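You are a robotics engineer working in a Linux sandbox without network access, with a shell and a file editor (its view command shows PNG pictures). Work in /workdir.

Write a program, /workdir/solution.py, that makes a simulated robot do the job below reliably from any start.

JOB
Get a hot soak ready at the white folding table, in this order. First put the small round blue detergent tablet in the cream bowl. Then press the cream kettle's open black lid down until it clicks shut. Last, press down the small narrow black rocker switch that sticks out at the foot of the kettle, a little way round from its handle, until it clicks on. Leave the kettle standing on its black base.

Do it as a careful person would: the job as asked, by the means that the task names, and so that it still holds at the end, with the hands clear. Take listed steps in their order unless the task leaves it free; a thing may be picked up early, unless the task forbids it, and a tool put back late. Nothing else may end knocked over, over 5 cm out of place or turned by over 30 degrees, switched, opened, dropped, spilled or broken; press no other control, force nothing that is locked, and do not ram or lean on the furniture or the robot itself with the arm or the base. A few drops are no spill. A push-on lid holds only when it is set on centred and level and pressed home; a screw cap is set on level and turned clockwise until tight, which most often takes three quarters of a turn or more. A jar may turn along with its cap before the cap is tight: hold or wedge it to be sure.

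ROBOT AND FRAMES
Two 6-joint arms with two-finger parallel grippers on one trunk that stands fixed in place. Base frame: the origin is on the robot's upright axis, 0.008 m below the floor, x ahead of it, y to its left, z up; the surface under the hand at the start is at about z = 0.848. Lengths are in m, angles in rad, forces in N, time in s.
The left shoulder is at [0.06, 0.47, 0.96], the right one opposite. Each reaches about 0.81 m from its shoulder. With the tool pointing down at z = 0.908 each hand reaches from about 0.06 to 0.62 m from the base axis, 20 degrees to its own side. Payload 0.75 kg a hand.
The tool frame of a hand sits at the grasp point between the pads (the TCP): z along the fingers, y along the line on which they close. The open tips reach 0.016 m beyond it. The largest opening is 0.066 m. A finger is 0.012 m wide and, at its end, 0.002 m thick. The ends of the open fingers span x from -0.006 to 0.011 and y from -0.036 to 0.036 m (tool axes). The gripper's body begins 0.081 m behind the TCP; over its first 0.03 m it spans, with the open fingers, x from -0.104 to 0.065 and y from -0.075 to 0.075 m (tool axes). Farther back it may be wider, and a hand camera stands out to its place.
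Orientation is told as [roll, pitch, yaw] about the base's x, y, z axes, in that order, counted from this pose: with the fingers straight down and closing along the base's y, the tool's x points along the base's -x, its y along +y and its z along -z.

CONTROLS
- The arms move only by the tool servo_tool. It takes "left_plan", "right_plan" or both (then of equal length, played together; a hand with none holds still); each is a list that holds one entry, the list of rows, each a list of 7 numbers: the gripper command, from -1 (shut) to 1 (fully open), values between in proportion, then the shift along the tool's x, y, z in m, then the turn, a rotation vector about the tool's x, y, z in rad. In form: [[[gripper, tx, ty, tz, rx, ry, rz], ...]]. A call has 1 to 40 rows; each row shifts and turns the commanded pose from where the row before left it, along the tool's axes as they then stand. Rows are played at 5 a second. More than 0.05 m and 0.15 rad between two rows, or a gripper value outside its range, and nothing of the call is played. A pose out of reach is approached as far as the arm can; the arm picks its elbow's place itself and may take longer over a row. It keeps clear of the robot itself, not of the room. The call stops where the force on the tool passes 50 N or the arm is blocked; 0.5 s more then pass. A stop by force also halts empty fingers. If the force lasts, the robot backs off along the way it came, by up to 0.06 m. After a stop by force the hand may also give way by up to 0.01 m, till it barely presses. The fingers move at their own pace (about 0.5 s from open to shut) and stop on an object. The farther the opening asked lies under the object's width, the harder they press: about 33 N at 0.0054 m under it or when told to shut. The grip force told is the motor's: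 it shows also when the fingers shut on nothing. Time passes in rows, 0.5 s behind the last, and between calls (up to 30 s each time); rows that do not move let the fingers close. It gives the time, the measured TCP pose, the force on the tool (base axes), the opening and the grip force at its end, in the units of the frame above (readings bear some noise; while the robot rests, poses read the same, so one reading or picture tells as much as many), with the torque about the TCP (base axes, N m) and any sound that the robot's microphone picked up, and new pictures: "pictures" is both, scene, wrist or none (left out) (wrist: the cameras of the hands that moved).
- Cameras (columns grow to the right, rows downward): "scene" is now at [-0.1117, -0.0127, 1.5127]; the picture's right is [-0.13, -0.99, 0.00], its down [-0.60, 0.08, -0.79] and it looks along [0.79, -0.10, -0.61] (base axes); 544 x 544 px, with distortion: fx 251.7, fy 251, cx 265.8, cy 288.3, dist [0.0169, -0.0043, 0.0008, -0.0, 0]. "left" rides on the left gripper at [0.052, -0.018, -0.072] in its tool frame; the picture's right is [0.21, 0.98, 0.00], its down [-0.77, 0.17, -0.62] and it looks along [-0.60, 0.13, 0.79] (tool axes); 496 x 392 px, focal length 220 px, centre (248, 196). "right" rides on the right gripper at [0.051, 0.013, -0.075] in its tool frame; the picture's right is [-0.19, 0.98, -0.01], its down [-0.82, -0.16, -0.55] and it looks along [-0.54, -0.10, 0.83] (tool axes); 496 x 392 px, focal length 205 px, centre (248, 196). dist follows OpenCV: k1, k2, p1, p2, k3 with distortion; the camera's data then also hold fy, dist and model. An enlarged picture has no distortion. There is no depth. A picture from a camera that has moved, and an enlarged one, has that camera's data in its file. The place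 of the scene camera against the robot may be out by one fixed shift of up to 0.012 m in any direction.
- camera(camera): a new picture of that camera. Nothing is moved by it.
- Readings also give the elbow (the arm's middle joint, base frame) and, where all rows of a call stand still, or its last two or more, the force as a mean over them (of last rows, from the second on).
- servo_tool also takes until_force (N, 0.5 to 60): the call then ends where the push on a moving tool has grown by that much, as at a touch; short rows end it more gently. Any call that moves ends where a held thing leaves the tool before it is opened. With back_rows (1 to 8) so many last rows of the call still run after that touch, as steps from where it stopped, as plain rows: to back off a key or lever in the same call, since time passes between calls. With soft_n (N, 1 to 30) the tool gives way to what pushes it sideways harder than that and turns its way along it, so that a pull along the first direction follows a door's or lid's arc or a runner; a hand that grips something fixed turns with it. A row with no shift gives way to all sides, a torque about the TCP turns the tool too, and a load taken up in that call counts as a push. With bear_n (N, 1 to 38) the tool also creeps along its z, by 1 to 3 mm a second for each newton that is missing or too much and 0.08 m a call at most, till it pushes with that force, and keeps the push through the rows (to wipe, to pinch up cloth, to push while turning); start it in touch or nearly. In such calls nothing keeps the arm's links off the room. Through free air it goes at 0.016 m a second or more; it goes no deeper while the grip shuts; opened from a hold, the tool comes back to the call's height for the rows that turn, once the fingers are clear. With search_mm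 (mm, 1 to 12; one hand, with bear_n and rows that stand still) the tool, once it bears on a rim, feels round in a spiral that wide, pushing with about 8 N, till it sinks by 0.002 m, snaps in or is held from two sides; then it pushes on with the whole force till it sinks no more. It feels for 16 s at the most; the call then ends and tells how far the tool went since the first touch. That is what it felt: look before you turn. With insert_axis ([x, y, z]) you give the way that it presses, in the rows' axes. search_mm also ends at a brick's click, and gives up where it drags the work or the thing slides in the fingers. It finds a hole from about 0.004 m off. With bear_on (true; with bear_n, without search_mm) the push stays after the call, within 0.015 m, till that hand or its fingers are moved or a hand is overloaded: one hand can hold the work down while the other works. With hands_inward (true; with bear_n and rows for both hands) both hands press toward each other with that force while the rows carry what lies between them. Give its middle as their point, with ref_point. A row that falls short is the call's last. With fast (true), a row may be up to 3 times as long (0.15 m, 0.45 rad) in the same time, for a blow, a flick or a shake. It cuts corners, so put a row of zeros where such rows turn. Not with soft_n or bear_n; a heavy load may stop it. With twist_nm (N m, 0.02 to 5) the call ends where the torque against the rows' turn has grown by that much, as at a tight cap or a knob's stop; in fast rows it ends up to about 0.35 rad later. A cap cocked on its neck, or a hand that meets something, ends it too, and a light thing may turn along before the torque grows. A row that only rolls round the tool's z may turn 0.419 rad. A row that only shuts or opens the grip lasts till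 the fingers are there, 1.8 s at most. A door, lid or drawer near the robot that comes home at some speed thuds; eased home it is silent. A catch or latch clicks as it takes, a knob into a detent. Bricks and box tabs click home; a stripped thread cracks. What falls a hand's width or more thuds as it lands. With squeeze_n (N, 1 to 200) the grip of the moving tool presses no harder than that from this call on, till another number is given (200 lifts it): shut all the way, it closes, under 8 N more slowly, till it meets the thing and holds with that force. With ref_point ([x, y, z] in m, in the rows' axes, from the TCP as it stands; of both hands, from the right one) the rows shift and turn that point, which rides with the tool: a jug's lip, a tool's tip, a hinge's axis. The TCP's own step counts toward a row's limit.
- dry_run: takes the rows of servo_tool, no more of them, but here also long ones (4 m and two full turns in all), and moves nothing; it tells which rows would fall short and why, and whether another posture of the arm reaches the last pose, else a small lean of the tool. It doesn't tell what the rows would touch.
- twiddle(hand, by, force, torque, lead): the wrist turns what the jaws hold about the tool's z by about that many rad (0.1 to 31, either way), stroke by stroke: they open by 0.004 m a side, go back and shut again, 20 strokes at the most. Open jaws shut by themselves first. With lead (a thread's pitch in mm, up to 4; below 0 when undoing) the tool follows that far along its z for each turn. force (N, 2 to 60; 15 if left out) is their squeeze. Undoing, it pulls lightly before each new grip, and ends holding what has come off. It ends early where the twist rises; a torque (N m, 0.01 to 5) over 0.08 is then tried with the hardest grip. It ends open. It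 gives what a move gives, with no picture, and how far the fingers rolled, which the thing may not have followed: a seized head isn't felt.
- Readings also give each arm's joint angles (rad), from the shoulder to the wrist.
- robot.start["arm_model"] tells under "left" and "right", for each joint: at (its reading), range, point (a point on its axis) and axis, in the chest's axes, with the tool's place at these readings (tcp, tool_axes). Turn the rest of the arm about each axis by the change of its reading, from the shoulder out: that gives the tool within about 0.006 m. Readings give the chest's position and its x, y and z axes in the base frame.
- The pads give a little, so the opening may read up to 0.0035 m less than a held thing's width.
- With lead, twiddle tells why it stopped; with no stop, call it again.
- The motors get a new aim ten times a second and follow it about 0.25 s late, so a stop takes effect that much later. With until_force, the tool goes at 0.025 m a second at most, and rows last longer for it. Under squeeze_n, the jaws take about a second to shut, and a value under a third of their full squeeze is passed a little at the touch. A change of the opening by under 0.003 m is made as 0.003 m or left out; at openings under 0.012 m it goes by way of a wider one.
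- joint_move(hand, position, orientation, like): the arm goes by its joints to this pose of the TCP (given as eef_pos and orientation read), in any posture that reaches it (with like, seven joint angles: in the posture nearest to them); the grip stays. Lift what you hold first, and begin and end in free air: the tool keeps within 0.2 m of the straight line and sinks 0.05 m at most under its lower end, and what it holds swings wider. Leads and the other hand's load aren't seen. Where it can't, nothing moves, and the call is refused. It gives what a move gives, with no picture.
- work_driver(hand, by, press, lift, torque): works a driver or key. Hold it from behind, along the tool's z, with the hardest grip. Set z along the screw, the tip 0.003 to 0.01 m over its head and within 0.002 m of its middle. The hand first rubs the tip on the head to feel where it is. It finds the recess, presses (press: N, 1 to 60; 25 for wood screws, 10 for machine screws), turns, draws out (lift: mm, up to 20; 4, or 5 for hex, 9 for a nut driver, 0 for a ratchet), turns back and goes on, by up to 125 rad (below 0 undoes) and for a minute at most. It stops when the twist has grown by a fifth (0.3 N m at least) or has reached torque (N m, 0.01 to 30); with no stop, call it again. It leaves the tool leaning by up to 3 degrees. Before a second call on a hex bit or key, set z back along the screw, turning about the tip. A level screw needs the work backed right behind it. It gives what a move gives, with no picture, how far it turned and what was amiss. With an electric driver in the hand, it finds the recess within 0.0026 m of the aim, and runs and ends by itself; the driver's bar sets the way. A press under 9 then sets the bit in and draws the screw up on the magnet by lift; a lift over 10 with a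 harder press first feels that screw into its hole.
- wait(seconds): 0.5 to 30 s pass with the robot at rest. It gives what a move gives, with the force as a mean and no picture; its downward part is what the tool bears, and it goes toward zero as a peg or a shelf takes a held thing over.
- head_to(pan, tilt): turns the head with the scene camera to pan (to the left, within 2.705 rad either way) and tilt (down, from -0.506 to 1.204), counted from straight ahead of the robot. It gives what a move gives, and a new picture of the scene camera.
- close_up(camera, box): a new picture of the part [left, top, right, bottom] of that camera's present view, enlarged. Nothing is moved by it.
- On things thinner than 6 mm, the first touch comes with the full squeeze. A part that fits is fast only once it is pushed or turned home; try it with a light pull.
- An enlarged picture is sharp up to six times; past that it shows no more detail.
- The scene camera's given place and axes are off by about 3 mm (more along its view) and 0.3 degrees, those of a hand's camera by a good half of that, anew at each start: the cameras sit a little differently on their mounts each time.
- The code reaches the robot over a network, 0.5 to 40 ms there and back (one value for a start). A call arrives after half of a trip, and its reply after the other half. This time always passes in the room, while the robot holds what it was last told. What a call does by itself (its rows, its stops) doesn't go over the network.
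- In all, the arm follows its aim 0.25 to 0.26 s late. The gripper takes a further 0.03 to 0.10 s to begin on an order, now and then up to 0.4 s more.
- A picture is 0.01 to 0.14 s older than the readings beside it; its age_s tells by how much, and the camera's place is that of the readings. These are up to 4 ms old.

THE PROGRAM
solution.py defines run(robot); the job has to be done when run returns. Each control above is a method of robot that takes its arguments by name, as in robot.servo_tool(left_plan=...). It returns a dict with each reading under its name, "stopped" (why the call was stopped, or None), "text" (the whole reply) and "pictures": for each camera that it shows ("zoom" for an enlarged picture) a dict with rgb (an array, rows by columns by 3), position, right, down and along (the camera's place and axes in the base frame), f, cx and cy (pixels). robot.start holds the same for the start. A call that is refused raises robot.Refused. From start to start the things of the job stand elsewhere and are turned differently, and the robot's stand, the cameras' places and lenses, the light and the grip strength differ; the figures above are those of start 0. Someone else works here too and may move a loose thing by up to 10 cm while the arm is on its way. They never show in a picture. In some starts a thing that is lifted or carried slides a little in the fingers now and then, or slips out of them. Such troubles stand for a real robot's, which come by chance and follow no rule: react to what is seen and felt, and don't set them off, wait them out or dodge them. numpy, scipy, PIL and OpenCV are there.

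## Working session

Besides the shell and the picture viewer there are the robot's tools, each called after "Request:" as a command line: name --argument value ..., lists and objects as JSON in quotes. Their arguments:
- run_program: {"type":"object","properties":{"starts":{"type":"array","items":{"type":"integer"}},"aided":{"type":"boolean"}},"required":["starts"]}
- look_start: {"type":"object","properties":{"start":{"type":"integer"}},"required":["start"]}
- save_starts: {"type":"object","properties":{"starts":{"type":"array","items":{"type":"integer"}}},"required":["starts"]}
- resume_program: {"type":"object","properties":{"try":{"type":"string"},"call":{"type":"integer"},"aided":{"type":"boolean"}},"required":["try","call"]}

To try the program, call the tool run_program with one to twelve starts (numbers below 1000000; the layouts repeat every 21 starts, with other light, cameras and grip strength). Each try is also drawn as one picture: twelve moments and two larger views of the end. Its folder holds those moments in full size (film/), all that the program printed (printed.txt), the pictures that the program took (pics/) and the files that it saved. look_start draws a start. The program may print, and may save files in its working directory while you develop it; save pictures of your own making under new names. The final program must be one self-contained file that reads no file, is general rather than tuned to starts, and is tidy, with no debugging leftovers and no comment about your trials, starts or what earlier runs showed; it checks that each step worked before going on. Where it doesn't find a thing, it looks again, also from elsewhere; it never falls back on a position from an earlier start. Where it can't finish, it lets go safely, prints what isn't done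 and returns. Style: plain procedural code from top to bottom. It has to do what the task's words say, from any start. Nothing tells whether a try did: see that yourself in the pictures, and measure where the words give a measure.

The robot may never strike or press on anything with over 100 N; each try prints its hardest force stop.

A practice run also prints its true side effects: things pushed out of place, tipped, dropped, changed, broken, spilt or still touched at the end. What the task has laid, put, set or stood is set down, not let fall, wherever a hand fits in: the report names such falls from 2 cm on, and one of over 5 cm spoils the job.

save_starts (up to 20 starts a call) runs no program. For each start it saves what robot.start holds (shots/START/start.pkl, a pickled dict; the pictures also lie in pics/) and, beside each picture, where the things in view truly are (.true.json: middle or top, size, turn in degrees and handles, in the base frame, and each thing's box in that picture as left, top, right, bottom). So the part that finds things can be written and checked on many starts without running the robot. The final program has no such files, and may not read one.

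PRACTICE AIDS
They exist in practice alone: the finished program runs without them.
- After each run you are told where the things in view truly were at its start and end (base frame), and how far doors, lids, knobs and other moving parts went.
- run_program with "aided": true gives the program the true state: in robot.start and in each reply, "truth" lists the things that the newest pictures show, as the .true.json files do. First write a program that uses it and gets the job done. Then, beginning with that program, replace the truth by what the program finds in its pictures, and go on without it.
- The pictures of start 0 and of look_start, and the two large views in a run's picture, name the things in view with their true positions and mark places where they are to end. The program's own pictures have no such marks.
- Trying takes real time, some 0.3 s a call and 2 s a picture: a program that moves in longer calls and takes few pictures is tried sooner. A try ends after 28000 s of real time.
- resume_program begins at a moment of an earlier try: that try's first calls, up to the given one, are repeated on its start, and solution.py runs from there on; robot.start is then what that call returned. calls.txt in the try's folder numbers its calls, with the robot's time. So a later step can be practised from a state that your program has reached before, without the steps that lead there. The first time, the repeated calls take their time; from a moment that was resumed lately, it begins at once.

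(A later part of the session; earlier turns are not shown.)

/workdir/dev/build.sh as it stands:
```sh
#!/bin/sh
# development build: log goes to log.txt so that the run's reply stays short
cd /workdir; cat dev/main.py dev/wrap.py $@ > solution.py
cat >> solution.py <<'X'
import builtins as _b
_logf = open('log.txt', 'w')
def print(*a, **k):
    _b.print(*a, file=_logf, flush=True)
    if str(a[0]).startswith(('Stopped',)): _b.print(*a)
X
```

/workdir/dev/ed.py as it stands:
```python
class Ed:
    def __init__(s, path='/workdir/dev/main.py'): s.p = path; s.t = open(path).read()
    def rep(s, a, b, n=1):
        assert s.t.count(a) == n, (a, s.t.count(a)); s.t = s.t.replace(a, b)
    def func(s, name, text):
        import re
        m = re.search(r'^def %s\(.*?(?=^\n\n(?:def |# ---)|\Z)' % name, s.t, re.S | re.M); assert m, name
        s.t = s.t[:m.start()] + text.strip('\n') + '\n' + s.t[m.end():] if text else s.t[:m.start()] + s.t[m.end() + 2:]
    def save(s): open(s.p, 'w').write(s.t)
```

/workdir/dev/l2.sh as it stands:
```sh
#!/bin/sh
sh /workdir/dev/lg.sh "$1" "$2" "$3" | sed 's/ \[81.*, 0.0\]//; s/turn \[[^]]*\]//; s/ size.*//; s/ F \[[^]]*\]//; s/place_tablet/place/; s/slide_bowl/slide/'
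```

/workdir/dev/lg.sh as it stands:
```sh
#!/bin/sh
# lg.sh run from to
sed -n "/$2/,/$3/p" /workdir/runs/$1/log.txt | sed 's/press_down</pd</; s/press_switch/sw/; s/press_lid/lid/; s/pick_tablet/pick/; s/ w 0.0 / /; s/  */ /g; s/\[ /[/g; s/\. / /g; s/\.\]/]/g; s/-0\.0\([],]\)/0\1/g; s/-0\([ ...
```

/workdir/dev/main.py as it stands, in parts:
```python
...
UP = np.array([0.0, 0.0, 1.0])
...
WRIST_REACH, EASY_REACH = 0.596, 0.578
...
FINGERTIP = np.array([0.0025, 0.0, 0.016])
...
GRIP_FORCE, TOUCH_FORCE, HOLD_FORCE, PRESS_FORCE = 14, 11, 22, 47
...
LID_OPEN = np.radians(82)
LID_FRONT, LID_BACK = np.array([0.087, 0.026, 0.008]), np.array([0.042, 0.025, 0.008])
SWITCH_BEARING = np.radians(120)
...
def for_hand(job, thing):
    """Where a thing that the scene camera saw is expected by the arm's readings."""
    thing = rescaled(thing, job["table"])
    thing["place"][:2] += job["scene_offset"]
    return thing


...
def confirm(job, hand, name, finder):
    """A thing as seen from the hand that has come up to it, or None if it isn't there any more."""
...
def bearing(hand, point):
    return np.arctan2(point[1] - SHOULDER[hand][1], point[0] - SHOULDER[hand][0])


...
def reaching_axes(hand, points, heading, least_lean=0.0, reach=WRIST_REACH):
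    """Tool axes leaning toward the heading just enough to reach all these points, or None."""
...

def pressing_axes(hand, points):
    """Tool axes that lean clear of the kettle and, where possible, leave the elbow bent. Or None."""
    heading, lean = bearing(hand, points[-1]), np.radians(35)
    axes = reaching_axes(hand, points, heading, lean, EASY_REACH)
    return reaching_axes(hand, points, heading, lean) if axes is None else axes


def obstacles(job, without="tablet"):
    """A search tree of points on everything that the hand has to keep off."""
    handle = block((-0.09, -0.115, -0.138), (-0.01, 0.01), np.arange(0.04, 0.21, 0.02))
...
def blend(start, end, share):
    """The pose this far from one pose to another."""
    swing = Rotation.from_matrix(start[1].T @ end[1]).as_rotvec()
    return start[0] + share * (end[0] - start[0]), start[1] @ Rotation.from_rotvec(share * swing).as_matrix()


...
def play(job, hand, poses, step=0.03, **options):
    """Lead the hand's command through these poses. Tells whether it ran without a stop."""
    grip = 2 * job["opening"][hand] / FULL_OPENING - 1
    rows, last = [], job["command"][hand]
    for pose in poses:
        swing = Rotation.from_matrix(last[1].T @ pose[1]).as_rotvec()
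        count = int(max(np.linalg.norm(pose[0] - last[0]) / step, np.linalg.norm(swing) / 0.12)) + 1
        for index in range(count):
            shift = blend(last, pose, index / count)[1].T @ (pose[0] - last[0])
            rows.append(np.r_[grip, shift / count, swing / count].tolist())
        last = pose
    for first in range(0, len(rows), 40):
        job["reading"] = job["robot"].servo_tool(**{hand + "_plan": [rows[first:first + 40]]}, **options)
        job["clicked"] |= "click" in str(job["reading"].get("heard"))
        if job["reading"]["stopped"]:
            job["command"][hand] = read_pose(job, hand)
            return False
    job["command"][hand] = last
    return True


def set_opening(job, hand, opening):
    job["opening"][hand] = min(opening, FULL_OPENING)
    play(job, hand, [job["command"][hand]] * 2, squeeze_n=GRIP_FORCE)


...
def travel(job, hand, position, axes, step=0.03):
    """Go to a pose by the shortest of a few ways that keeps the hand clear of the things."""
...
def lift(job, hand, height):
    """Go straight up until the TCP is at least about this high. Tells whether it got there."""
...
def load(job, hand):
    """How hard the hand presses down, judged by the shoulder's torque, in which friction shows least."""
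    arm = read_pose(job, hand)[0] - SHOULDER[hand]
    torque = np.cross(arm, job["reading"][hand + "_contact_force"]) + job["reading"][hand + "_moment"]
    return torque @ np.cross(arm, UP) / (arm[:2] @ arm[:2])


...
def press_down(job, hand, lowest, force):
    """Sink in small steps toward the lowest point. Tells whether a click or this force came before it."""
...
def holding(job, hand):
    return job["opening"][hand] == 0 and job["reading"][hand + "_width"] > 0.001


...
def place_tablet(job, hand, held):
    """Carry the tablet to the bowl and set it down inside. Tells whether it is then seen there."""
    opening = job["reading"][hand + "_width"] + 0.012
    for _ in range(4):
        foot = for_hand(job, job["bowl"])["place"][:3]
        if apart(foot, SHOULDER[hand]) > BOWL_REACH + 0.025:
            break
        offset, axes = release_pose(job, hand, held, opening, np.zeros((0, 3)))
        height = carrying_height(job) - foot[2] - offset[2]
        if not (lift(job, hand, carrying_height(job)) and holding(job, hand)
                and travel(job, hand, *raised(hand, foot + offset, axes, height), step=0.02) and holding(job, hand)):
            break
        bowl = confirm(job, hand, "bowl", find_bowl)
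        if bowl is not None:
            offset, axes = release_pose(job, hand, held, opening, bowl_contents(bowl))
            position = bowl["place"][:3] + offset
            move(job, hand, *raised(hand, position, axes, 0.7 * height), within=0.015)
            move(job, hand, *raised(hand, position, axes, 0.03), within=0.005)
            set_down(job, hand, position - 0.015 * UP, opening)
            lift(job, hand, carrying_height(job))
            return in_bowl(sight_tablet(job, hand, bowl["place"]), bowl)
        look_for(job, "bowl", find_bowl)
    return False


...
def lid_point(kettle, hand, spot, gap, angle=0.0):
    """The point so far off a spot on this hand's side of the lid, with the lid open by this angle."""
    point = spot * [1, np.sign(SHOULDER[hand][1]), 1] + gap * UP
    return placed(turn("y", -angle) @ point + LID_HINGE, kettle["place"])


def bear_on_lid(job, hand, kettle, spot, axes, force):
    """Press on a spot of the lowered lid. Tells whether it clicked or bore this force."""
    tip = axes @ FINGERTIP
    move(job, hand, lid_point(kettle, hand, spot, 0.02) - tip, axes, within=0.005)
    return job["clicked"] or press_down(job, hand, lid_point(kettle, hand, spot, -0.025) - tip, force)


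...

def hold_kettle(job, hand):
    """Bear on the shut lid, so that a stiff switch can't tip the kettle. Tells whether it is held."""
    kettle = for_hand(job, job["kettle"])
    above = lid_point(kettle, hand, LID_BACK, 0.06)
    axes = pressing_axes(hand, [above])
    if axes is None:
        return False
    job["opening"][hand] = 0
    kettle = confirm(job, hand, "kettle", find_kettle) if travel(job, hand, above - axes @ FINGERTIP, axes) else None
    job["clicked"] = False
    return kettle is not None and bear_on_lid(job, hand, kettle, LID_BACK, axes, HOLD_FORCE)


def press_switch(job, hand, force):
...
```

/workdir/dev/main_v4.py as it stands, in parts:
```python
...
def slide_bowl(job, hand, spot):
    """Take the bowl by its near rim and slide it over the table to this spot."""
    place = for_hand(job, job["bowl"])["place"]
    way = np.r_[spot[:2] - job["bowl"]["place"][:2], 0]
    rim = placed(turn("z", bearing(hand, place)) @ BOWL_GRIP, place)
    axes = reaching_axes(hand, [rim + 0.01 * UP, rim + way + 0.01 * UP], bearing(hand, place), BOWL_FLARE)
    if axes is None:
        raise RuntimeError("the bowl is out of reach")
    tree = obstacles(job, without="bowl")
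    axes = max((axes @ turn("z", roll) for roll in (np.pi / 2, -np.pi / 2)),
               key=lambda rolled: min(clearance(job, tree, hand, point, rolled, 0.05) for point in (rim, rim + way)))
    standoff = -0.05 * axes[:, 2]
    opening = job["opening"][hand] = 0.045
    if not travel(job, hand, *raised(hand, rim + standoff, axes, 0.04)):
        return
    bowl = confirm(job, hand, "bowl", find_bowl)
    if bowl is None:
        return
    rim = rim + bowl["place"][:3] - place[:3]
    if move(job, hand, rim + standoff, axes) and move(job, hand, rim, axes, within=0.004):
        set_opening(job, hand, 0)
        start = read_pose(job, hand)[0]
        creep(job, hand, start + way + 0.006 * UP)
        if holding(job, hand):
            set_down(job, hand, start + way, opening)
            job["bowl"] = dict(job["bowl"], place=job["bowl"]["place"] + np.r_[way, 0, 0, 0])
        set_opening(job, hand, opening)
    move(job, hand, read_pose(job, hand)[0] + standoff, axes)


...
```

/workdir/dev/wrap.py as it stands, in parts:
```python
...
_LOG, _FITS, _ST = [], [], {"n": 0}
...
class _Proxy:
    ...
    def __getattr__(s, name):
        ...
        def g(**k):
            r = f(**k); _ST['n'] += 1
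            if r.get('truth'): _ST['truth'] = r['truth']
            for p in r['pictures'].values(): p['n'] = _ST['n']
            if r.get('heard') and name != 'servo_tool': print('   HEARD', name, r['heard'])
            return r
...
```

```bash
cd /workdir && cat > solution.py <<'E'
def run(robot):
    def show(m):
        r=robot.camera(camera='right')
        print(m['right_width'], m['right_finger_force'], [(t['centre'],t['yaw'],t['tilt']) for t in r['truth'] if t['name']=='starch bowl' and 'top' not in t])
    w=robot.start['right_width']; show(robot.start)
    for f in (6,3,1):
        show(robot.servo_tool(right_plan=[[[-1,0,0,0,0,0,0]]*2], squeeze_n=f))
    for o in [w+0.0032*k for k in (1,2)]+[0.045]:
        show(robot.servo_tool(right_plan=[[[2*o/0.066-1,0,0,0,0,0,0]]*2], squeeze_n=14))
E
```

```text
(no output)
```

Request:
resume_program --try "024_start37" --call 54 --aided true

```text
start 37: the program ran to its end; ended at 46 s after 13 calls; force stops 0; side effects: starch bowl was pushed out of place; picture: runs/029_start37/film.png
truly, at the start (base frame, m): detergent tablet middle [0.605, -0.516, 0.851], turned -4.0 degrees; kettle lid middle [0.528, -0.188, 1.117], turned to 81.8 degrees (shut 0.0, open 82.0); kettle switch middle [0.522, -0.091, 0.881], turned to 0.0 degrees (shut 0.0, open 14.0); flat basin stopper middle [0.555, -0.387, 0.856], turned 92.0 degrees; kettle middle [0.55, -0.187, 0.958], turned -178.0 degrees
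truly, at the end (base frame, m): detergent tablet middle [0.605, -0.516, 0.851], turned -4.0 degrees; starch bowl top [0.689, -0.401, 0.847], turned 12.0 degrees; kettle lid middle [0.528, -0.188, 1.117], turned to 81.8 degrees (shut 0.0, open 82.0); kettle switch middle [0.522, -0.091, 0.881], turned to 0.0 degrees (shut 0.0, open 14.0); sponge middle [0.642, -0.444, 0.864]; starch bowl middle [0.689, -0.401, 0.879], turned 12.0 degrees; flat basin stopper middle [0.555, -0.387, 0.856], turned 92.0 degrees; kettle base middle [0.582, -0.186, 0.854], turned -178.0 degrees; kettle middle [0.55, -0.187, 0.958], turned -178.0 degrees
truly, parts that move: kettle lid turns from 0 (shut) to 82 (open) degrees: 81.8 at the start, 81.8 to 81.8 on the way, 81.8 at the end; kettle switch turns from 0 (shut) to 14 (open) degrees: 0 at the start, 0 to 0 on the way, 0 at the end
0.0039 14.9 [([0.688, -0.409, 0.888], -3.0, 14)]
0.0042 6.0 [([0.688, -0.409, 0.888], -3.0, 14)]
0.0046 3.1 [([0.688, -0.409, 0.888], -3.0, 14)]
0.0046 3.0 [([0.688, -0.409, 0.888], -3.0, 14)]
0.0072 0.5 [([0.684, -0.403, 0.882], 12.0, 5)]
0.0101 0.0 [([0.684, -0.401, 0.881], 14.0, 4)]
0.0451 0.1 [([0.689, -0.401, 0.879], 12.0, 1)]
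```

Request:
resume_program --try "026_start48" --call 153 --aided true

```text
start 48: the program ran to its end; ended at 134 s after 13 calls; force stops 0; side effects: none; picture: runs/030_start48/film.png
truly, at the start (base frame, m): detergent tablet middle [0.428, -0.336, 0.85], turned -40.0 degrees; kettle lid middle [0.5, 0.078, 1.119], turned to 81.8 degrees (shut 0.0, open 82.0); kettle switch middle [0.49, 0.176, 0.88], turned to 0.0 degrees (shut 0.0, open 14.0)
truly, at the end (base frame, m): detergent tablet middle [0.721, -0.181, 0.854], turned -36.0 degrees; starch bowl top [0.743, -0.168, 0.845], turned 56.0 degrees; kettle lid middle [0.5, 0.078, 1.119], turned to 81.8 degrees (shut 0.0, open 82.0); kettle switch middle [0.49, 0.176, 0.88], turned to 0.0 degrees (shut 0.0, open 14.0); starch bowl middle [0.743, -0.168, 0.879], turned 56.0 degrees; flat basin stopper middle [0.448, -0.126, 0.854], turned 94.0 degrees; kettle base middle [0.554, 0.082, 0.853], turned -176.0 degrees; kettle middle [0.522, 0.08, 0.957], turned -176.0 degrees
truly, parts that move: kettle lid turns from 0 (shut) to 82 (open) degrees: 81.8 at the start, 81.8 to 81.8 on the way, 81.8 at the end; kettle switch turns from 0 (shut) to 14 (open) degrees: 0 at the start, 0 to 0 on the way, 0 at the end
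0.0039 14.2 [([0.743, -0.16, 0.893], 63.0, 13)]
0.0042 6.9 [([0.743, -0.161, 0.893], 62.0, 13)]
0.0045 4.6 [([0.744, -0.162, 0.89], 61.0, 11)]
0.0059 3.2 [([0.745, -0.166, 0.885], 57.0, 7)]
0.0081 2.9 [([0.744, -0.167, 0.883], 56.0, 3)]
0.0101 0.6 [([0.743, -0.168, 0.879], 56.0, 0)]
0.0451 0.1 [([0.743, -0.168, 0.879], 56.0, 0)]
```

```bash
cd /workdir && cat > /tmp/e.py <<'E'
import sys,re; sys.path.insert(0,'/workdir/dev')
from ed import Ed
e=Ed()
e.func('set_down','''
def set_down(job, hand, lowest, opening):
    """Lower what the hand holds until it rests, or the TCP is at this lowest point, and let go by degrees."""
    press_down(job, hand, lowest, TOUCH_FORCE)
    pressing = job["command"][hand]
    play(job, hand, [blend(pressing, job["unloaded"].pop(hand, pressing), 0.6)] * 3, squeeze_n=LOOSE_GRIP_FORCE)
    for _ in range(2):
        set_opening(job, hand, job["reading"][hand + "_width"] + 0.0033)
    set_opening(job, hand, opening)
''')
e.rep("GRIP_FORCE, TOUCH_FORCE, HOLD_FORCE, PRESS_FORCE = 14, 11, 22, 47","GRIP_FORCE, LOOSE_GRIP_FORCE = 14, 3\nTOUCH_FORCE, HOLD_FORCE, PRESS_FORCE = 11, 22, 47")
e.save()
E
python /tmp/e.py; sh dev/build.sh; python -c "import solution"; cat > dev/sumry.py <<'E'
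import sys,pickle,glob,re,numpy as np
for d in sorted(glob.glob(f'/workdir/runs/{sys.argv[1]}_start*'),key=lambda s:int(s.split('start')[1])):
    L=pickle.load(open(d+'/readings.pkl','rb'))['log']; t=open(d+'/log.txt').read()
    s=int(d.split('start')[1]); o=f"{s}(L{s%21})"
    B=[r['truth']['starch bowl'] for r in L if 'starch bowl' in r['truth']]
    if B: o+=f" bowl {np.linalg.norm(np.subtract(B[-1]['centre'],B[0]['centre']))*1000:.0f}mm {B[-1]['yaw']-B[0]['yaw']:.0f}d"
    K=np.array([r['truth']['kettle lid']['pivot'] for r in L if 'kettle lid' in r['truth']])
    if len(K): o+=f" kettle max {np.linalg.norm(K-K[0],axis=1).max()*1000:.0f} end {np.linalg.norm(K[-1]-K[0])*1000:.0f}"
    rel=[r['truth'].get('detergent tablet') for r in L if r['who']=='set_down<place_tablet']; 
    T=[r['truth']['detergent tablet'] for r in L if 'detergent tablet' in r['truth']]
    if rel and rel[-1]: o+=f" drop {(rel[-1]['centre'][2]-T[-1]['centre'][2])*1000:.0f}"
    o+=f" Fmax {max(np.linalg.norm(r[r['hand']+'_contact_force']) for r in L):.0f}"
    for k in ('find_kettle','find_bowl','sight black','sight cream','sight_tablet'):
        m=[float(x) for x in re.findall(k+r'[^N\n]* match ([\d.]+)',t)]; o+=f" {min(m) if m else '-'}"
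    o+=' '+str(re.findall(r'(\d+ \w+): None',t))+str([x for x in re.findall(r'(\d+ \w+) -> False',t)])+str([(r['n'],r['who'][:22],(r.get('stopped') or r.get('heard'))[:14]) for r in L if r.get('stopped') or (r.get('heard') and r['heard']!='click')])
    o+=f" picks {t.count('set_opening<pick')} done {t.count('Done:')}"
    print(o.replace('[]','').replace("'",''))
E
python dev/sumry.py 024
```

```text
21(L0) bowl 1mm 0d kettle max 1 end 1 drop 0 Fmax 27 0.79 0.86 0.76 1.0 0.92  picks 1 done 3
22(L1) bowl 0mm 0d kettle max 1 end 1 drop 0 Fmax 33 0.81 0.9 0.63 1.0 0.94  picks 1 done 3
23(L2) bowl 0mm 0d kettle max 1 end 1 drop 0 Fmax 30 0.8 0.88 0.79 1.0 0.99  picks 1 done 3
24(L3) bowl 1mm 2d kettle max 1 end 0 drop 0 Fmax 28 0.8 0.91 0.64 1.0 0.98  picks 1 done 3
25(L4) bowl 1mm 0d kettle max 0 end 0 drop 4 Fmax 33 0.8 0.99 0.8 0.99 0.99  picks 1 done 3
27(L6) bowl 15mm -18d kettle max 1 end 1 drop -7 Fmax 37 0.79 0.77 0.77 0.81 0.99  picks 1 done 3
36(L15) bowl 2mm 5d kettle max 0 end 0 drop 4 Fmax 34 0.79 0.89 0.62 0.9 0.91 [149 hold_kettle, 153 lamp_lit, 153 hold_kettle, 157 lamp_lit, 157 hold_kettle] picks 1 done 3
37(L16) bowl 12mm 52d kettle max 1 end 1 drop 6 Fmax 35 0.78 0.6 0.78 0.86 0.96  picks 1 done 3
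```

Request:
run_program --starts '[110,112,113,114,115,116,117,118,119,121,122,123]' --aided true

```text
start 110: the program ran to its end; ended at 129 s after 131 calls; force stops 0; side effects: none; picture: runs/031_start110/film.png
truly, at the start (base frame, m): detergent tablet middle [0.294, -0.265, 0.84], turned 164.0 degrees; kettle lid middle [0.496, 0.008, 1.089], turned to 81.8 degrees (shut 0.0, open 82.0); kettle switch middle [0.496, 0.101, 0.867], turned to -0.0 degrees (shut 0.0, open 14.0); starch bowl middle [0.488, -0.265, 0.869], turned -72.0 degrees
truly, at the end (base frame, m): detergent tablet middle [0.491, -0.27, 0.844], turned 145.0 degrees; starch bowl top [0.489, -0.265, 0.835], turned -72.0 degrees; kettle lid middle [0.544, 0.005, 1.035], turned to -0.0 degrees (shut 0.0, open 82.0); kettle switch middle [0.498, 0.098, 0.858], turned to 14.0 degrees (shut 0.0, open 14.0); starch bowl middle [0.489, -0.265, 0.869], turned -72.0 degrees
truly, parts that move: kettle lid turns from 0 (shut) to 82 (open) degrees: 81.8 at the start, -0 to 81.8 on the way, -0 at the end; kettle switch turns from 0 (shut) to 14 (open) degrees: -0 at the start, -0 to 14 on the way, 14 at the end

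start 112: the program ran to its end; ended at 133 s after 128 calls; force stops 0; side effects: none; picture: runs/031_start112/film.png
truly, at the start (base frame, m): detergent tablet middle [0.333, -0.305, 0.843], turned -92.0 degrees; kettle lid middle [0.538, -0.006, 1.112], turned to 81.8 degrees (shut 0.0, open 82.0); kettle switch middle [0.541, 0.093, 0.873], turned to 0.0 degrees (shut 0.0, open 14.0)
truly, at the end (base frame, m): detergent tablet middle [0.624, -0.191, 0.847], turned -98.0 degrees; kettle lid middle [0.589, -0.009, 1.053], turned to -0.0 degrees (shut 0.0, open 82.0); kettle switch middle [0.541, 0.092, 0.864], turned to 14.0 degrees (shut 0.0, open 14.0)
truly, parts that move: kettle lid turns from 0 (shut) to 82 (open) degrees: 81.8 at the start, -0 to 81.8 on the way, -0 at the end; kettle switch turns from 0 (shut) to 14 (open) degrees: 0 at the start, 0 to 14 on the way, 14 at the end

start 113: the program ran to its end; ended at 135 s after 139 calls; force stops 0; side effects: none; picture: runs/031_start113/film.png
truly, at the start (base frame, m): detergent tablet middle [0.427, -0.214, 0.855], turned 162.0 degrees; kettle lid middle [0.509, 0.024, 1.138], turned to 81.7 degrees (shut 0.0, open 82.0); kettle switch middle [0.495, 0.126, 0.887], turned to 0.0 degrees (shut 0.0, open 14.0); starch bowl middle [0.518, -0.329, 0.884], turned 11.0 degrees
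truly, at the end (base frame, m): detergent tablet middle [0.518, -0.333, 0.859], turned 146.0 degrees; starch bowl top [0.518, -0.329, 0.85], turned 11.0 degrees; kettle lid middle [0.562, 0.029, 1.076], turned to -0.0 degrees (shut 0.0, open 82.0); kettle switch middle [0.496, 0.126, 0.877], turned to 14.0 degrees (shut 0.0, open 14.0); starch bowl middle [0.518, -0.329, 0.884], turned 11.0 degrees; flat basin stopper middle [0.374, -0.15, 0.859], turned 96.0 degrees
truly, parts that move: kettle lid turns from 0 (shut) to 82 (open) degrees: 81.7 at the start, -0 to 81.7 on the way, -0 at the end; kettle switch turns from 0 (shut) to 14 (open) degrees: 0 at the start, 0 to 14 on the way, 14 at the end

start 114: the program ran to its end; ended at 132 s after 129 calls; force stops 0; side effects: none; picture: runs/031_start114/film.png
truly, at the start (base frame, m): detergent tablet middle [0.545, -0.388, 0.846], turned -57.0 degrees; kettle lid middle [0.537, -0.006, 1.114], turned to 81.8 degrees (shut 0.0, open 82.0); kettle switch middle [0.545, 0.092, 0.876], turned to 0.0 degrees (shut 0.0, open 14.0); flat basin stopper middle [0.432, -0.196, 0.851], turned 84.0 degrees
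truly, at the end (base frame, m): detergent tablet middle [0.621, -0.215, 0.85], turned -81.0 degrees; kettle lid middle [0.588, -0.011, 1.056], turned to -0.0 degrees (shut 0.0, open 82.0); kettle switch middle [0.546, 0.091, 0.867], turned to 14.0 degrees (shut 0.0, open 14.0); flat basin stopper middle [0.432, -0.196, 0.851], turned 84.0 degrees
truly, parts that move: kettle lid turns from 0 (shut) to 82 (open) degrees: 81.8 at the start, -0 to 81.8 on the way, -0 at the end; kettle switch turns from 0 (shut) to 14 (open) degrees: 0 at the start, 0 to 14 on the way, 14 at the end

start 115: the program ran to its end; ended at 122 s after 123 calls; force stops 0; side effects: none; picture: runs/031_start115/film.png
truly, at the start (base frame, m): detergent tablet middle [0.34, -0.345, 0.856], turned 164.0 degrees; kettle lid middle [0.484, 0.044, 1.123], turned to 81.8 degrees (shut 0.0, open 82.0); kettle switch middle [0.479, 0.141, 0.886], turned to 0.0 degrees (shut 0.0, open 14.0); starch bowl middle [0.509, -0.257, 0.886], turned 13.0 degrees
truly, at the end (base frame, m): detergent tablet middle [0.51, -0.257, 0.86], turned 170.0 degrees; starch bowl top [0.51, -0.257, 0.852], turned 13.0 degrees; kettle lid middle [0.534, 0.045, 1.065], turned to -0.0 degrees (shut 0.0, open 82.0); kettle switch middle [0.48, 0.141, 0.877], turned to 14.0 degrees (shut 0.0, open 14.0); starch bowl middle [0.51, -0.257, 0.886], turned 13.0 degrees
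truly, parts that move: kettle lid turns from 0 (shut) to 82 (open) degrees: 81.8 at the start, -0 to 81.8 on the way, -0 at the end; kettle switch turns from 0 (shut) to 14 (open) degrees: 0 at the start, 0 to 14 on the way, 14 at the end

start 116: the program ran to its end; ended at 146 s after 151 calls; force stops 0; side effects: none; picture: runs/031_start116/film.png
truly, at the start (base frame, m): detergent tablet middle [0.494, -0.369, 0.839], turned 39.0 degrees; kettle lid middle [0.482, -0.003, 1.113], turned to 81.7 degrees (shut 0.0, open 82.0); kettle switch middle [0.488, 0.098, 0.87], turned to 0.0 degrees (shut 0.0, open 14.0); flat basin stopper middle [0.425, -0.198, 0.843], turned 85.0 degrees
truly, at the end (base frame, m): detergent tablet middle [0.589, -0.255, 0.843], turned 46.0 degrees; starch bowl top [0.598, -0.258, 0.834], turned 129.0 degrees; kettle lid middle [0.533, -0.007, 1.053], turned to -0.0 degrees (shut 0.0, open 82.0); kettle switch middle [0.489, 0.096, 0.86], turned to 14.0 degrees (shut 0.0, open 14.0); flat basin stopper middle [0.425, -0.198, 0.843], turned 85.0 degrees
truly, parts that move: kettle lid turns from 0 (shut) to 82 (open) degrees: 81.7 at the start, -0 to 81.7 on the way, -0 at the end; kettle switch turns from 0 (shut) to 14 (open) degrees: 0 at the start, 0 to 14 on the way, 14 at the end

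start 117: the program ran to its end; ended at 134 s after 137 calls; force stops 0; side effects: none; picture: runs/031_start117/film.png
truly, at the start (base frame, m): detergent tablet middle [0.334, -0.329, 0.84], turned 11.0 degrees; kettle lid middle [0.515, 0.024, 1.122], turned to 81.7 degrees (shut 0.0, open 82.0); kettle switch middle [0.51, 0.127, 0.872], turned to 0.0 degrees (shut 0.0, open 14.0)
truly, at the end (base frame, m): detergent tablet middle [0.599, -0.22, 0.844], turned 15.0 degrees; kettle lid middle [0.568, 0.025, 1.061], turned to -0.0 degrees (shut 0.0, open 82.0); kettle switch middle [0.511, 0.126, 0.862], turned to 14.0 degrees (shut 0.0, open 14.0)
truly, parts that move: kettle lid turns from 0 (shut) to 82 (open) degrees: 81.7 at the start, -0 to 81.7 on the way, -0 at the end; kettle switch turns from 0 (shut) to 14 (open) degrees: 0 at the start, 0 to 14 on the way, 14 at the end

start 118: the program ran to its end; ended at 132 s after 133 calls; force stops 0; side effects: none; picture: runs/031_start118/film.png
truly, at the start (base frame, m): detergent tablet middle [0.336, -0.298, 0.841], turned -133.0 degrees; kettle lid middle [0.504, 0.029, 1.112], turned to 81.7 degrees (shut 0.0, open 82.0); kettle switch middle [0.501, 0.129, 0.872], turned to 0.0 degrees (shut 0.0, open 14.0); starch bowl middle [0.535, -0.298, 0.871], turned 108.0 degrees; flat basin stopper middle [0.349, -0.209, 0.846], turned 90.0 degrees
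truly, at the end (base frame, m): detergent tablet middle [0.534, -0.3, 0.845], turned -149.0 degrees; starch bowl top [0.53, -0.297, 0.837], turned 109.0 degrees; kettle lid middle [0.555, 0.029, 1.053], turned to -0.0 degrees (shut 0.0, open 82.0); kettle switch middle [0.502, 0.128, 0.862], turned to 14.0 degrees (shut 0.0, open 14.0); starch bowl middle [0.53, -0.297, 0.871], turned 109.0 degrees; flat basin stopper middle [0.349, -0.209, 0.846], turned 90.0 degrees
truly, parts that move: kettle lid turns from 0 (shut) to 82 (open) degrees: 81.7 at the start, -0 to 81.7 on the way, -0 at the end; kettle switch turns from 0 (shut) to 14 (open) degrees: 0 at the start, 0 to 14 on the way, 14 at the end

start 119: the program ran to its end; ended at 128 s after 131 calls; force stops 0; side effects: none; picture: runs/031_start119/film.png
truly, at the start (base frame, m): detergent tablet middle [0.328, -0.242, 0.851], turned -165.0 degrees; starch bowl top [0.499, -0.082, 0.847], turned 58.0 degrees; kettle lid middle [0.534, 0.115, 1.12], turned to 81.8 degrees (shut 0.0, open 82.0); kettle switch middle [0.543, 0.213, 0.881], turned to 0.0 degrees (shut 0.0, open 14.0)
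truly, at the end (base frame, m): detergent tablet middle [0.5, -0.085, 0.855], turned -162.0 degrees; kettle lid middle [0.585, 0.109, 1.062], turned to -0.0 degrees (shut 0.0, open 82.0); kettle switch middle [0.544, 0.212, 0.872], turned to 14.0 degrees (shut 0.0, open 14.0)
truly, parts that move: kettle lid turns from 0 (shut) to 82 (open) degrees: 81.8 at the start, -0 to 81.8 on the way, -0 at the end; kettle switch turns from 0 (shut) to 14 (open) degrees: 0 at the start, 0 to 14 on the way, 14 at the end

start 121: the program ran to its end; ended at 226 s after 252 calls; force stops 0; side effects: none; picture: runs/031_start121/film.png
truly, at the start (base frame, m): detergent tablet middle [0.605, -0.516, 0.851], turned -4.0 degrees; kettle lid middle [0.528, -0.188, 1.117], turned to 81.8 degrees (shut 0.0, open 82.0); kettle switch middle [0.522, -0.091, 0.881], turned to 0.0 degrees (shut 0.0, open 14.0); flat basin stopper middle [0.555, -0.387, 0.856], turned 92.0 degrees; kettle middle [0.55, -0.187, 0.958], turned -178.0 degrees
truly, at the end (base frame, m): kettle lid middle [0.578, -0.187, 1.059], turned to -0.0 degrees (shut 0.0, open 82.0); kettle switch middle [0.522, -0.092, 0.871], turned to 14.0 degrees (shut 0.0, open 14.0); flat basin stopper middle [0.555, -0.387, 0.856], turned 92.0 degrees; kettle middle [0.55, -0.187, 0.958], turned -178.0 degrees
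truly, parts that move: kettle lid turns from 0 (shut) to 82 (open) degrees: 81.8 at the start, -0 to 81.8 on the way, -0 at the end; kettle switch turns from 0 (shut) to 14 (open) degrees: 0 at the start, 0 to 14 on the way, 14 at the end

start 122: the program ran to its end; ended at 138 s after 143 calls; force stops 0; side effects: none; picture: runs/031_start122/film.png
truly, at the start (base frame, m): detergent tablet middle [0.34, -0.423, 0.85], turned 16.0 degrees; kettle lid middle [0.508, 0.009, 1.103], turned to 81.8 degrees (shut 0.0, open 82.0); kettle switch middle [0.504, 0.102, 0.877], turned to -0.0 degrees (shut 0.0, open 14.0); flat basin stopper middle [0.355, -0.28, 0.854], turned 91.0 degrees
truly, at the end (base frame, m): detergent tablet middle [0.618, -0.276, 0.853], turned 5.0 degrees; kettle lid middle [0.557, 0.01, 1.047], turned to -0.0 degrees (shut 0.0, open 82.0); kettle switch middle [0.505, 0.101, 0.868], turned to 14.0 degrees (shut 0.0, open 14.0); flat basin stopper middle [0.355, -0.28, 0.854], turned 91.0 degrees
truly, parts that move: kettle lid turns from 0 (shut) to 82 (open) degrees: 81.8 at the start, -0 to 81.8 on the way, -0 at the end; kettle switch turns from 0 (shut) to 14 (open) degrees: -0 at the start, -0 to 14 on the way, 14 at the end

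start 123: the program ran to its end; ended at 130 s after 132 calls; force stops 0; side effects: none; picture: runs/031_start123/film.png
truly, at the start (base frame, m): detergent tablet middle [0.389, -0.484, 0.857], turned -137.0 degrees; starch bowl top [0.516, -0.35, 0.852], turned -7.0 degrees; kettle lid middle [0.508, 0.006, 1.126], turned to 81.8 degrees (shut 0.0, open 82.0); kettle switch middle [0.502, 0.105, 0.887], turned to 0.0 degrees (shut 0.0, open 14.0); flat basin stopper middle [0.365, -0.384, 0.861], turned 92.0 degrees; starch bowl middle [0.516, -0.35, 0.886], turned -7.0 degrees
truly, at the end (base frame, m): detergent tablet middle [0.518, -0.354, 0.861], turned -118.0 degrees; starch bowl top [0.516, -0.35, 0.852], turned -7.0 degrees; kettle lid middle [0.559, 0.008, 1.067], turned to -0.0 degrees (shut 0.0, open 82.0); kettle switch middle [0.503, 0.104, 0.877], turned to 14.0 degrees (shut 0.0, open 14.0); flat basin stopper middle [0.365, -0.384, 0.861], turned 92.0 degrees; starch bowl middle [0.516, -0.35, 0.886], turned -7.0 degrees
truly, parts that move: kettle lid turns from 0 (shut) to 82 (open) degrees: 81.8 at the start, -0 to 81.8 on the way, -0 at the end; kettle switch turns from 0 (shut) to 14 (open) degrees: 0 at the start, 0 to 14 on the way, 14 at the end
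```

```bash
cd /workdir && cp dev/main.py dev/main_v5.py; python dev/sumry.py 031; sh dev/l2.sh 024_start36 'Done: put' 'cpu' | grep -v 'pd<' | cut -c1-150 | head -34
```

```text
110(L5) bowl 1mm 0d kettle max 2 end 1 drop 0 Fmax 31 0.75 0.97 0.68 1.0 0.97  picks 1 done 3
112(L7) bowl 1mm 1d kettle max 1 end 1 drop 0 Fmax 37 0.81 1.0 0.65 0.92 0.97  picks 1 done 3
113(L8) bowl 0mm 0d kettle max 0 end 0 drop 1 Fmax 30 0.8 0.86 0.81 0.97 0.99  picks 1 done 3
114(L9) bowl 0mm 0d kettle max 0 end 0 drop 4 Fmax 40 0.81 0.96 0.8 1.0 0.85  picks 1 done 3
115(L10) bowl 1mm 0d kettle max 0 end 0 drop 0 Fmax 34 0.8 0.96 0.8 1.0 0.96  picks 1 done 3
116(L11) bowl 16mm 11d kettle max 0 end 0 drop 4 Fmax 35 0.82 0.98 0.75 1.0 0.99  picks 1 done 3
117(L12) bowl 0mm 0d kettle max 0 end 0 drop 0 Fmax 37 0.82 0.96 0.64 1.0 0.93  picks 1 done 3
118(L13) bowl 5mm 1d kettle max 1 end 1 drop 0 Fmax 30 0.83 0.99 0.85 1.0 0.9  picks 1 done 3
119(L14) bowl 1mm 0d kettle max 1 end 1 drop 0 Fmax 34 0.79 0.89 0.57 1.0 0.93  picks 1 done 3
121(L16) bowl 10mm 16d kettle max 1 end 1 drop 0 Fmax 36 0.8 0.64 0.85 0.6 0.97  picks 1 done 3
122(L17) bowl 0mm 0d kettle max 2 end 1 drop 0 Fmax 38 0.8 0.9 0.87 1.0 0.96 [(25, press_down<set_down, stopped in row)] picks 1 done 3
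123(L18) bowl 0mm 0d kettle max 1 end 1 drop 0 Fmax 30 0.83 0.89 0.84 1.0 1.0 [55 sight] picks 1 done 3
Done: put the tablet in the bowl
132 find_kettle black: [0.5909 0.1162 0.8543 0.1061 1.0437 1.01 ]  match 0.86 lid 1.4 ERR sw [-12 1 8] hinge [-12 4 8]
 133 123.0 l travel<lid [0.4191 0.1331 1.1975] err [-3 3 -5] lean 50 L -3 w 0.0661
134 sight black: [0.6075 0.1121 0.8506 0.1048 1.0437 1.01 ]  match 0.81 lid 1.4 ERR sw [5 -3 4] hinge [4 0 4]
136 find_kettle black: [0.591 0.1163 0.8543 0.1068 1.0442 1.0093]  match 0.79 lid 1.4 ERR sw [-12 1 8] hinge [-12 4 8]
 137 128.3 l set_opening<lid [0.4204 0.1302 1.2005] err [-2 0 -2] lean 51 L -2
 138 134.3 l lid<shut_lid [0.5923 0.1434 1.137 ] err [-3 -1 -1] lean 50 L 1 [2.6, 0.0]
139 sight black: [0.5978 0.1136 0.8514 0.1034 1.0437 1.01 ]  match 0.62 lid 1.4 ERR sw [-5 -1 5] hinge [-6 2 5]
 140 135.8 l move<bear_on_lid [0.612 0.1488 1.1203] err [-2 -1 -3] lean 50 L -3 [2.6, 0.0]
145 lid -> True
 146 141.1 l ease_off<rest [0.6119 0.1512 1.1597] err [0 0 -3] lean 50 L -4 [0, 0.0]
 147 144.8 l travel<rest [0.3073 0.469 1.1574] err [7 -1 -3] lean 0 L 0 [0, 0.0]
149 find_kettle black: [0.5911 0.116 0.8543 0.1058 1.0445 1.0104]  match 0.88 lid 0.0 ERR sw [-12 1 8] hinge [-12 4 8]
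Done: shut the kettle's lid
149 hold_kettle -> False
151 find_kettle black: [0.5912 0.116 0.8543 0.1059 1.0449 1.0098]  match 0.89 lid 0.0 ERR sw [-12 1 8] hinge [-12 4 8]
153 lamp_lit -> False
153 hold_kettle -> False
155 find_kettle black: [0.5912 0.116 0.8543 0.1059 1.0447 1.0098]  match 0.88 lid 0.0 ERR sw [-12 1 8] hinge [-12 4 8]
157 lamp_lit -> False
157 hold_kettle -> False
 158 150.4 l travel<sw [0.4921 0.2358 0.9922] err [-3 4 -1] lean 34 L -1 [0, 0.0]
159 sight black: [0.6033 0.1093 0.8507 0.1056 1.0447 1.0098]  match 1.00 lid 0.0 ERR sw [1 -6 4] hinge [0 -3 5]
 160 152.4 l move<sw [0.5265 0.2113 0.9404] err [-2 2 0] lean 34 L -1 [0, 0.0]
161 sight black: [0.6041 0.1125 0.8488 0.1052 1.0447 1.0098]  match 0.99 lid 0.0 ERR sw [1 -2 2] hinge [1 1 3]
 162 153.6 l move<sw [0.5295 0.2113 0.9274] err [1 -3 5] lean 35 L 6 [0, 0.0]
 163 154.3 l move<sw [0.5262 0.216 0.9196] err [0 -2 -3] lean 34 L 3 [0, 0.0]
 175 164.0 l ease_off<sw [0.528 0.2178 0.9285] err [-1 0 -21] lean 32 L -9 [0, 14.0]
 176 165.7 l move<sw [0.506 0.2293 0.9943] err [3 0 -15] lean 33 L -3 [0, 14.0]
176 sw -> None
 177 168.7 l travel<rest [0.3044 0.4681 1.152 ] err [4 -2 -8] lean 1 L -8 [0, 14.0]
179 find_kettle black: [0.5914 0.1158 0.8543 0.1018 1.045 1.0097]  match 0.81 lid 0.0 ERR sw [-12 1 19] hinge [-12 4 8]
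181 lamp_lit -> True
Done: switch the kettle on
```

```bash
cd /workdir && sh dev/lg.sh 031_start122 'set_opening<pick' 'Done' | sed 's/ \[81.*, 0.0\]//; s/ \[81.*, 0\]//; s/ F \[[^]]*\]//; s/place_tablet/place/' | grep -v 'find_\|release' | cut -c1-260 | head -30; sh dev/l2.sh 031_start119 'Done: shut' 'hold_kettle ->' | cut -c1-150 | (head -8; echo ...; tail -3)
```

```text
 17 10.5 r set_opening<pick [0.341 -0.4271 0.8703] err [3 0 4] lean 0 L 5 w 0.0334 tab-tcp [-1 0 -20] foot 0.841 tilt 0
 18 12.6 r lift<place [0.3365 -0.4275 0.9627] err [-2 0 -8] lean 2 L -9 w 0.0332 tab-tcp [-2 1 -21] foot 0.933 tilt 2
 19 16.8 r travel<place [0.6034 -0.2819 0.9709] err [0 -2 1] lean 4 L -6 w 0.0332 tab-tcp [2 0 -20] foot 0.941 tilt 4
20 sight cream: [0.6096 -0.2787 0.8438 0.0004 0.964 0.9615] turn [0.6 -1.4 -0.5] match 1.00 ERR [3 -4 3] size [0.137, 0.137, 0.071]
 23 18.6 r move<place [0.6123 -0.2777 0.9404] err [1 -1 4] lean 4 L 6 w 0.033 tab-tcp [1 0 -21] foot 0.91 tilt 2
 24 19.9 r move<place [0.612 -0.2782 0.8992] err [0 -1 2] lean 1 L 6 w 0.033 tab-tcp [0 -1 -21] foot 0.869 tilt 1
 25 20.8 r pd<set_down [0.6113 -0.278 0.8949] err [0 -1 1] lean 1 L -3 w 0.0133 tab-tcp [7 2 -42] foot 0.845 tilt 0 STOPPED:stopped in row 1 (right hand): the held thi
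 26 21.9 r set_down<place [0.6111 -0.2778 0.8949] err [0 0 -1] lean 1 L 1 tab-tcp [7 2 -42] foot 0.845 tilt 0
 27 23.1 r set_opening<set_down [0.6111 -0.2778 0.8949] err [0 0 -1] lean 1 L 1 w 0.004 tab-tcp [7 2 -42] foot 0.845 tilt 0
 28 24.0 r set_opening<set_down [0.6111 -0.2778 0.8949] err [0 0 -1] lean 1 L 1 w 0.008 tab-tcp [7 2 -42] foot 0.845 tilt 0
 29 25.1 r set_opening<set_down [0.6111 -0.2778 0.8949] err [0 0 -1] lean 1 L 1 w 0.045 tab-tcp [7 2 -42] foot 0.845 tilt 0
 30 26.8 r lift<place [0.6114 -0.2781 0.9566] err [0 -1 -20] lean 6 L -8 w 0.045
 31 27.7 r lift<place [0.6123 -0.2778 0.9798] err [1 0 -15] lean 8 L 5 w 0.045
32 sight_tablet blue: [0.6152 -0.2806 0.8567 -0.0012 0.9556 1 ] turn [-0.1 0.2 0.1] match 1.00 ERR [-3 -5 12] size [0.035, 0.034, 0.017]
32 place -> True
 33 31.2 r travel<rest [0.301 -0.4703 1.159 ] err [1 0 -1] lean 1 L 1 w 0.045
Done: put the tablet in the bowl
Done: shut the kettle's lid
 74 77.8 r travel<hold_kettle [0.5642 0.0692 1.1297] err [1 -1 -9] lean 77 L -1 [0, 0.0]
75 sight black: [0.59 0.1217 0.8362 -0.1167 1.0143 0.998 ]  match 0.57 lid 0.0 ERR sw [3 11 -6] hinge [2 13 -5]
77 find_kettle black: [0.5891 0.1088 0.844 -0.118 1.0153 0.9964]  match 0.79 lid 0.0 ERR sw [2 -2 2] hinge [1 0 3]
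 78 80.4 r move<bear_on_lid [0.557 0.0885 1.0987] err [2 0 -1] lean 79 L 5 [0, 0.0]
 79 81.1 r move<bear_on_lid [0.5572 0.0888 1.0914] err [2 1 -2] lean 79 L 4 [0, 0.0]
 80 81.8 r pd<bear_on_lid [0.5569 0.0884 1.0849] err [2 1 -6] lean 78 L 4 [0, 0.0]
 81 82.5 r pd<bear_on_lid [0.5566 0.0882 1.0807] err [2 1 -7] lean 78 L 4 [0, 0.0]
...
```

```bash
cd /workdir && cat > /tmp/e.py <<'E'
import sys,re; sys.path.insert(0,'/workdir/dev')
from ed import Ed
e=Ed()
e.func('pressing_axes','''
def pressing_axes(hand, points):
    """Tool axes for the fingertips at these points, leaning clear of the kettle, with the elbow bent. Or None."""
    for reach in np.linspace(EASY_REACH, WRIST_REACH + FINGERTIP[2], 8):
        axes = reaching_axes(hand, points, bearing(hand, points[-1]), np.radians(35), reach)
        if axes is not None:
            return axes
    return None
''')
e.func('hold_kettle','''
def hold_kettle(job, hand):
    """Bear on the shut lid, so that a stiff switch can't tip the kettle. Tells whether it is held."""
    for spot, gap in ((LID_BACK, 0.06), (LID_EDGE, 0.04)):
        above = lid_point(for_hand(job, job["kettle"]), hand, spot, gap)
        axes = pressing_axes(hand, [above])
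        if axes is not None:
            job["opening"][hand], job["clicked"] = 0, False
            arrived = travel(job, hand, above - axes @ FINGERTIP, axes)
            kettle = confirm(job, hand, "kettle", find_kettle) if arrived else None
            return kettle is not None and bear_on_lid(job, hand, kettle, spot, axes, HOLD_FORCE)
    return False
''')
e.rep("LID_FRONT, LID_BACK = np.array([0.087, 0.026, 0.008]), np.array([0.042, 0.025, 0.008])",
"LID_FRONT, LID_BACK, LID_EDGE = np.array([[0.087, 0.026, 0.008], [0.042, 0.025, 0.008], [0.033, 0.034, 0.005]])")
e.rep('''        if job["reading"]["stopped"]:
''','''        if job["reading"]["stopped"]:
            job["reading"] = job["robot"].wait(seconds=0.5)  # fingers that lost their hold are still closing
''')
e.rep('''            set_down(job, hand, position - 0.015 * UP, opening)
            lift(''','''            if holding(job, hand):
                set_down(job, hand, position - 0.015 * UP, opening)
            job["opening"][hand] = opening
            lift(''')
e.save()
w=Ed('/workdir/dev/wrap.py')
w.rep("            if r.get('heard') and name","            if name == 'wait': r['stopped'] = _ST.get('stopped')\n            _ST['stopped'] = r.get('stopped')\n            if r.get('heard') and name")
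w.save()
E
python /tmp/e.py; sh dev/build.sh; python -c "import solution"; python - <<'E'
import pickle,glob,numpy as np,re
for d in sorted(glob.glob('/workdir/runs/031_*')+glob.glob('/workdir/runs/024_*')):
    t=open(d+'/log.txt').read().split('\n')
    f=lambda k:[int(re.search(r' L (-?\d+)',l)[1]) for l in t if k in l]
    i=[n for n,l in enumerate(t) if 'Done: shut' in l][0]
    lid=[int(re.search(r' L (-?\d+)',l)[1]) for l in t[:i] if 'press_down<bear' in l]
    print(d[-8:],'lid',max(lid),'sw',max(f('press_down<press_switch')),end=' | ')
E
```

```text
_start21 lid 10 sw 10 | _start22 lid 14 sw 6 | _start23 lid 12 sw 7 | _start24 lid 18 sw 7 | _start25 lid 6 sw 10 | _start27 lid 19 sw 6 | _start36 lid 7 sw 11 | _start37 lid 12 sw 9 | start110 lid 17 sw 6 | start112 lid 7 sw 10 | start113 lid 9 sw 8 | start114 lid 8 sw 9 | start115 lid 7 sw 7 | start116 lid 26 sw 13 | start117 lid 5 sw 7 | start118 lid 7 sw 6 | start119 lid 14 sw 10 | start121 lid 27 sw 6 | start122 lid 27 sw 29 | start123 lid 18 sw 8 | 
```

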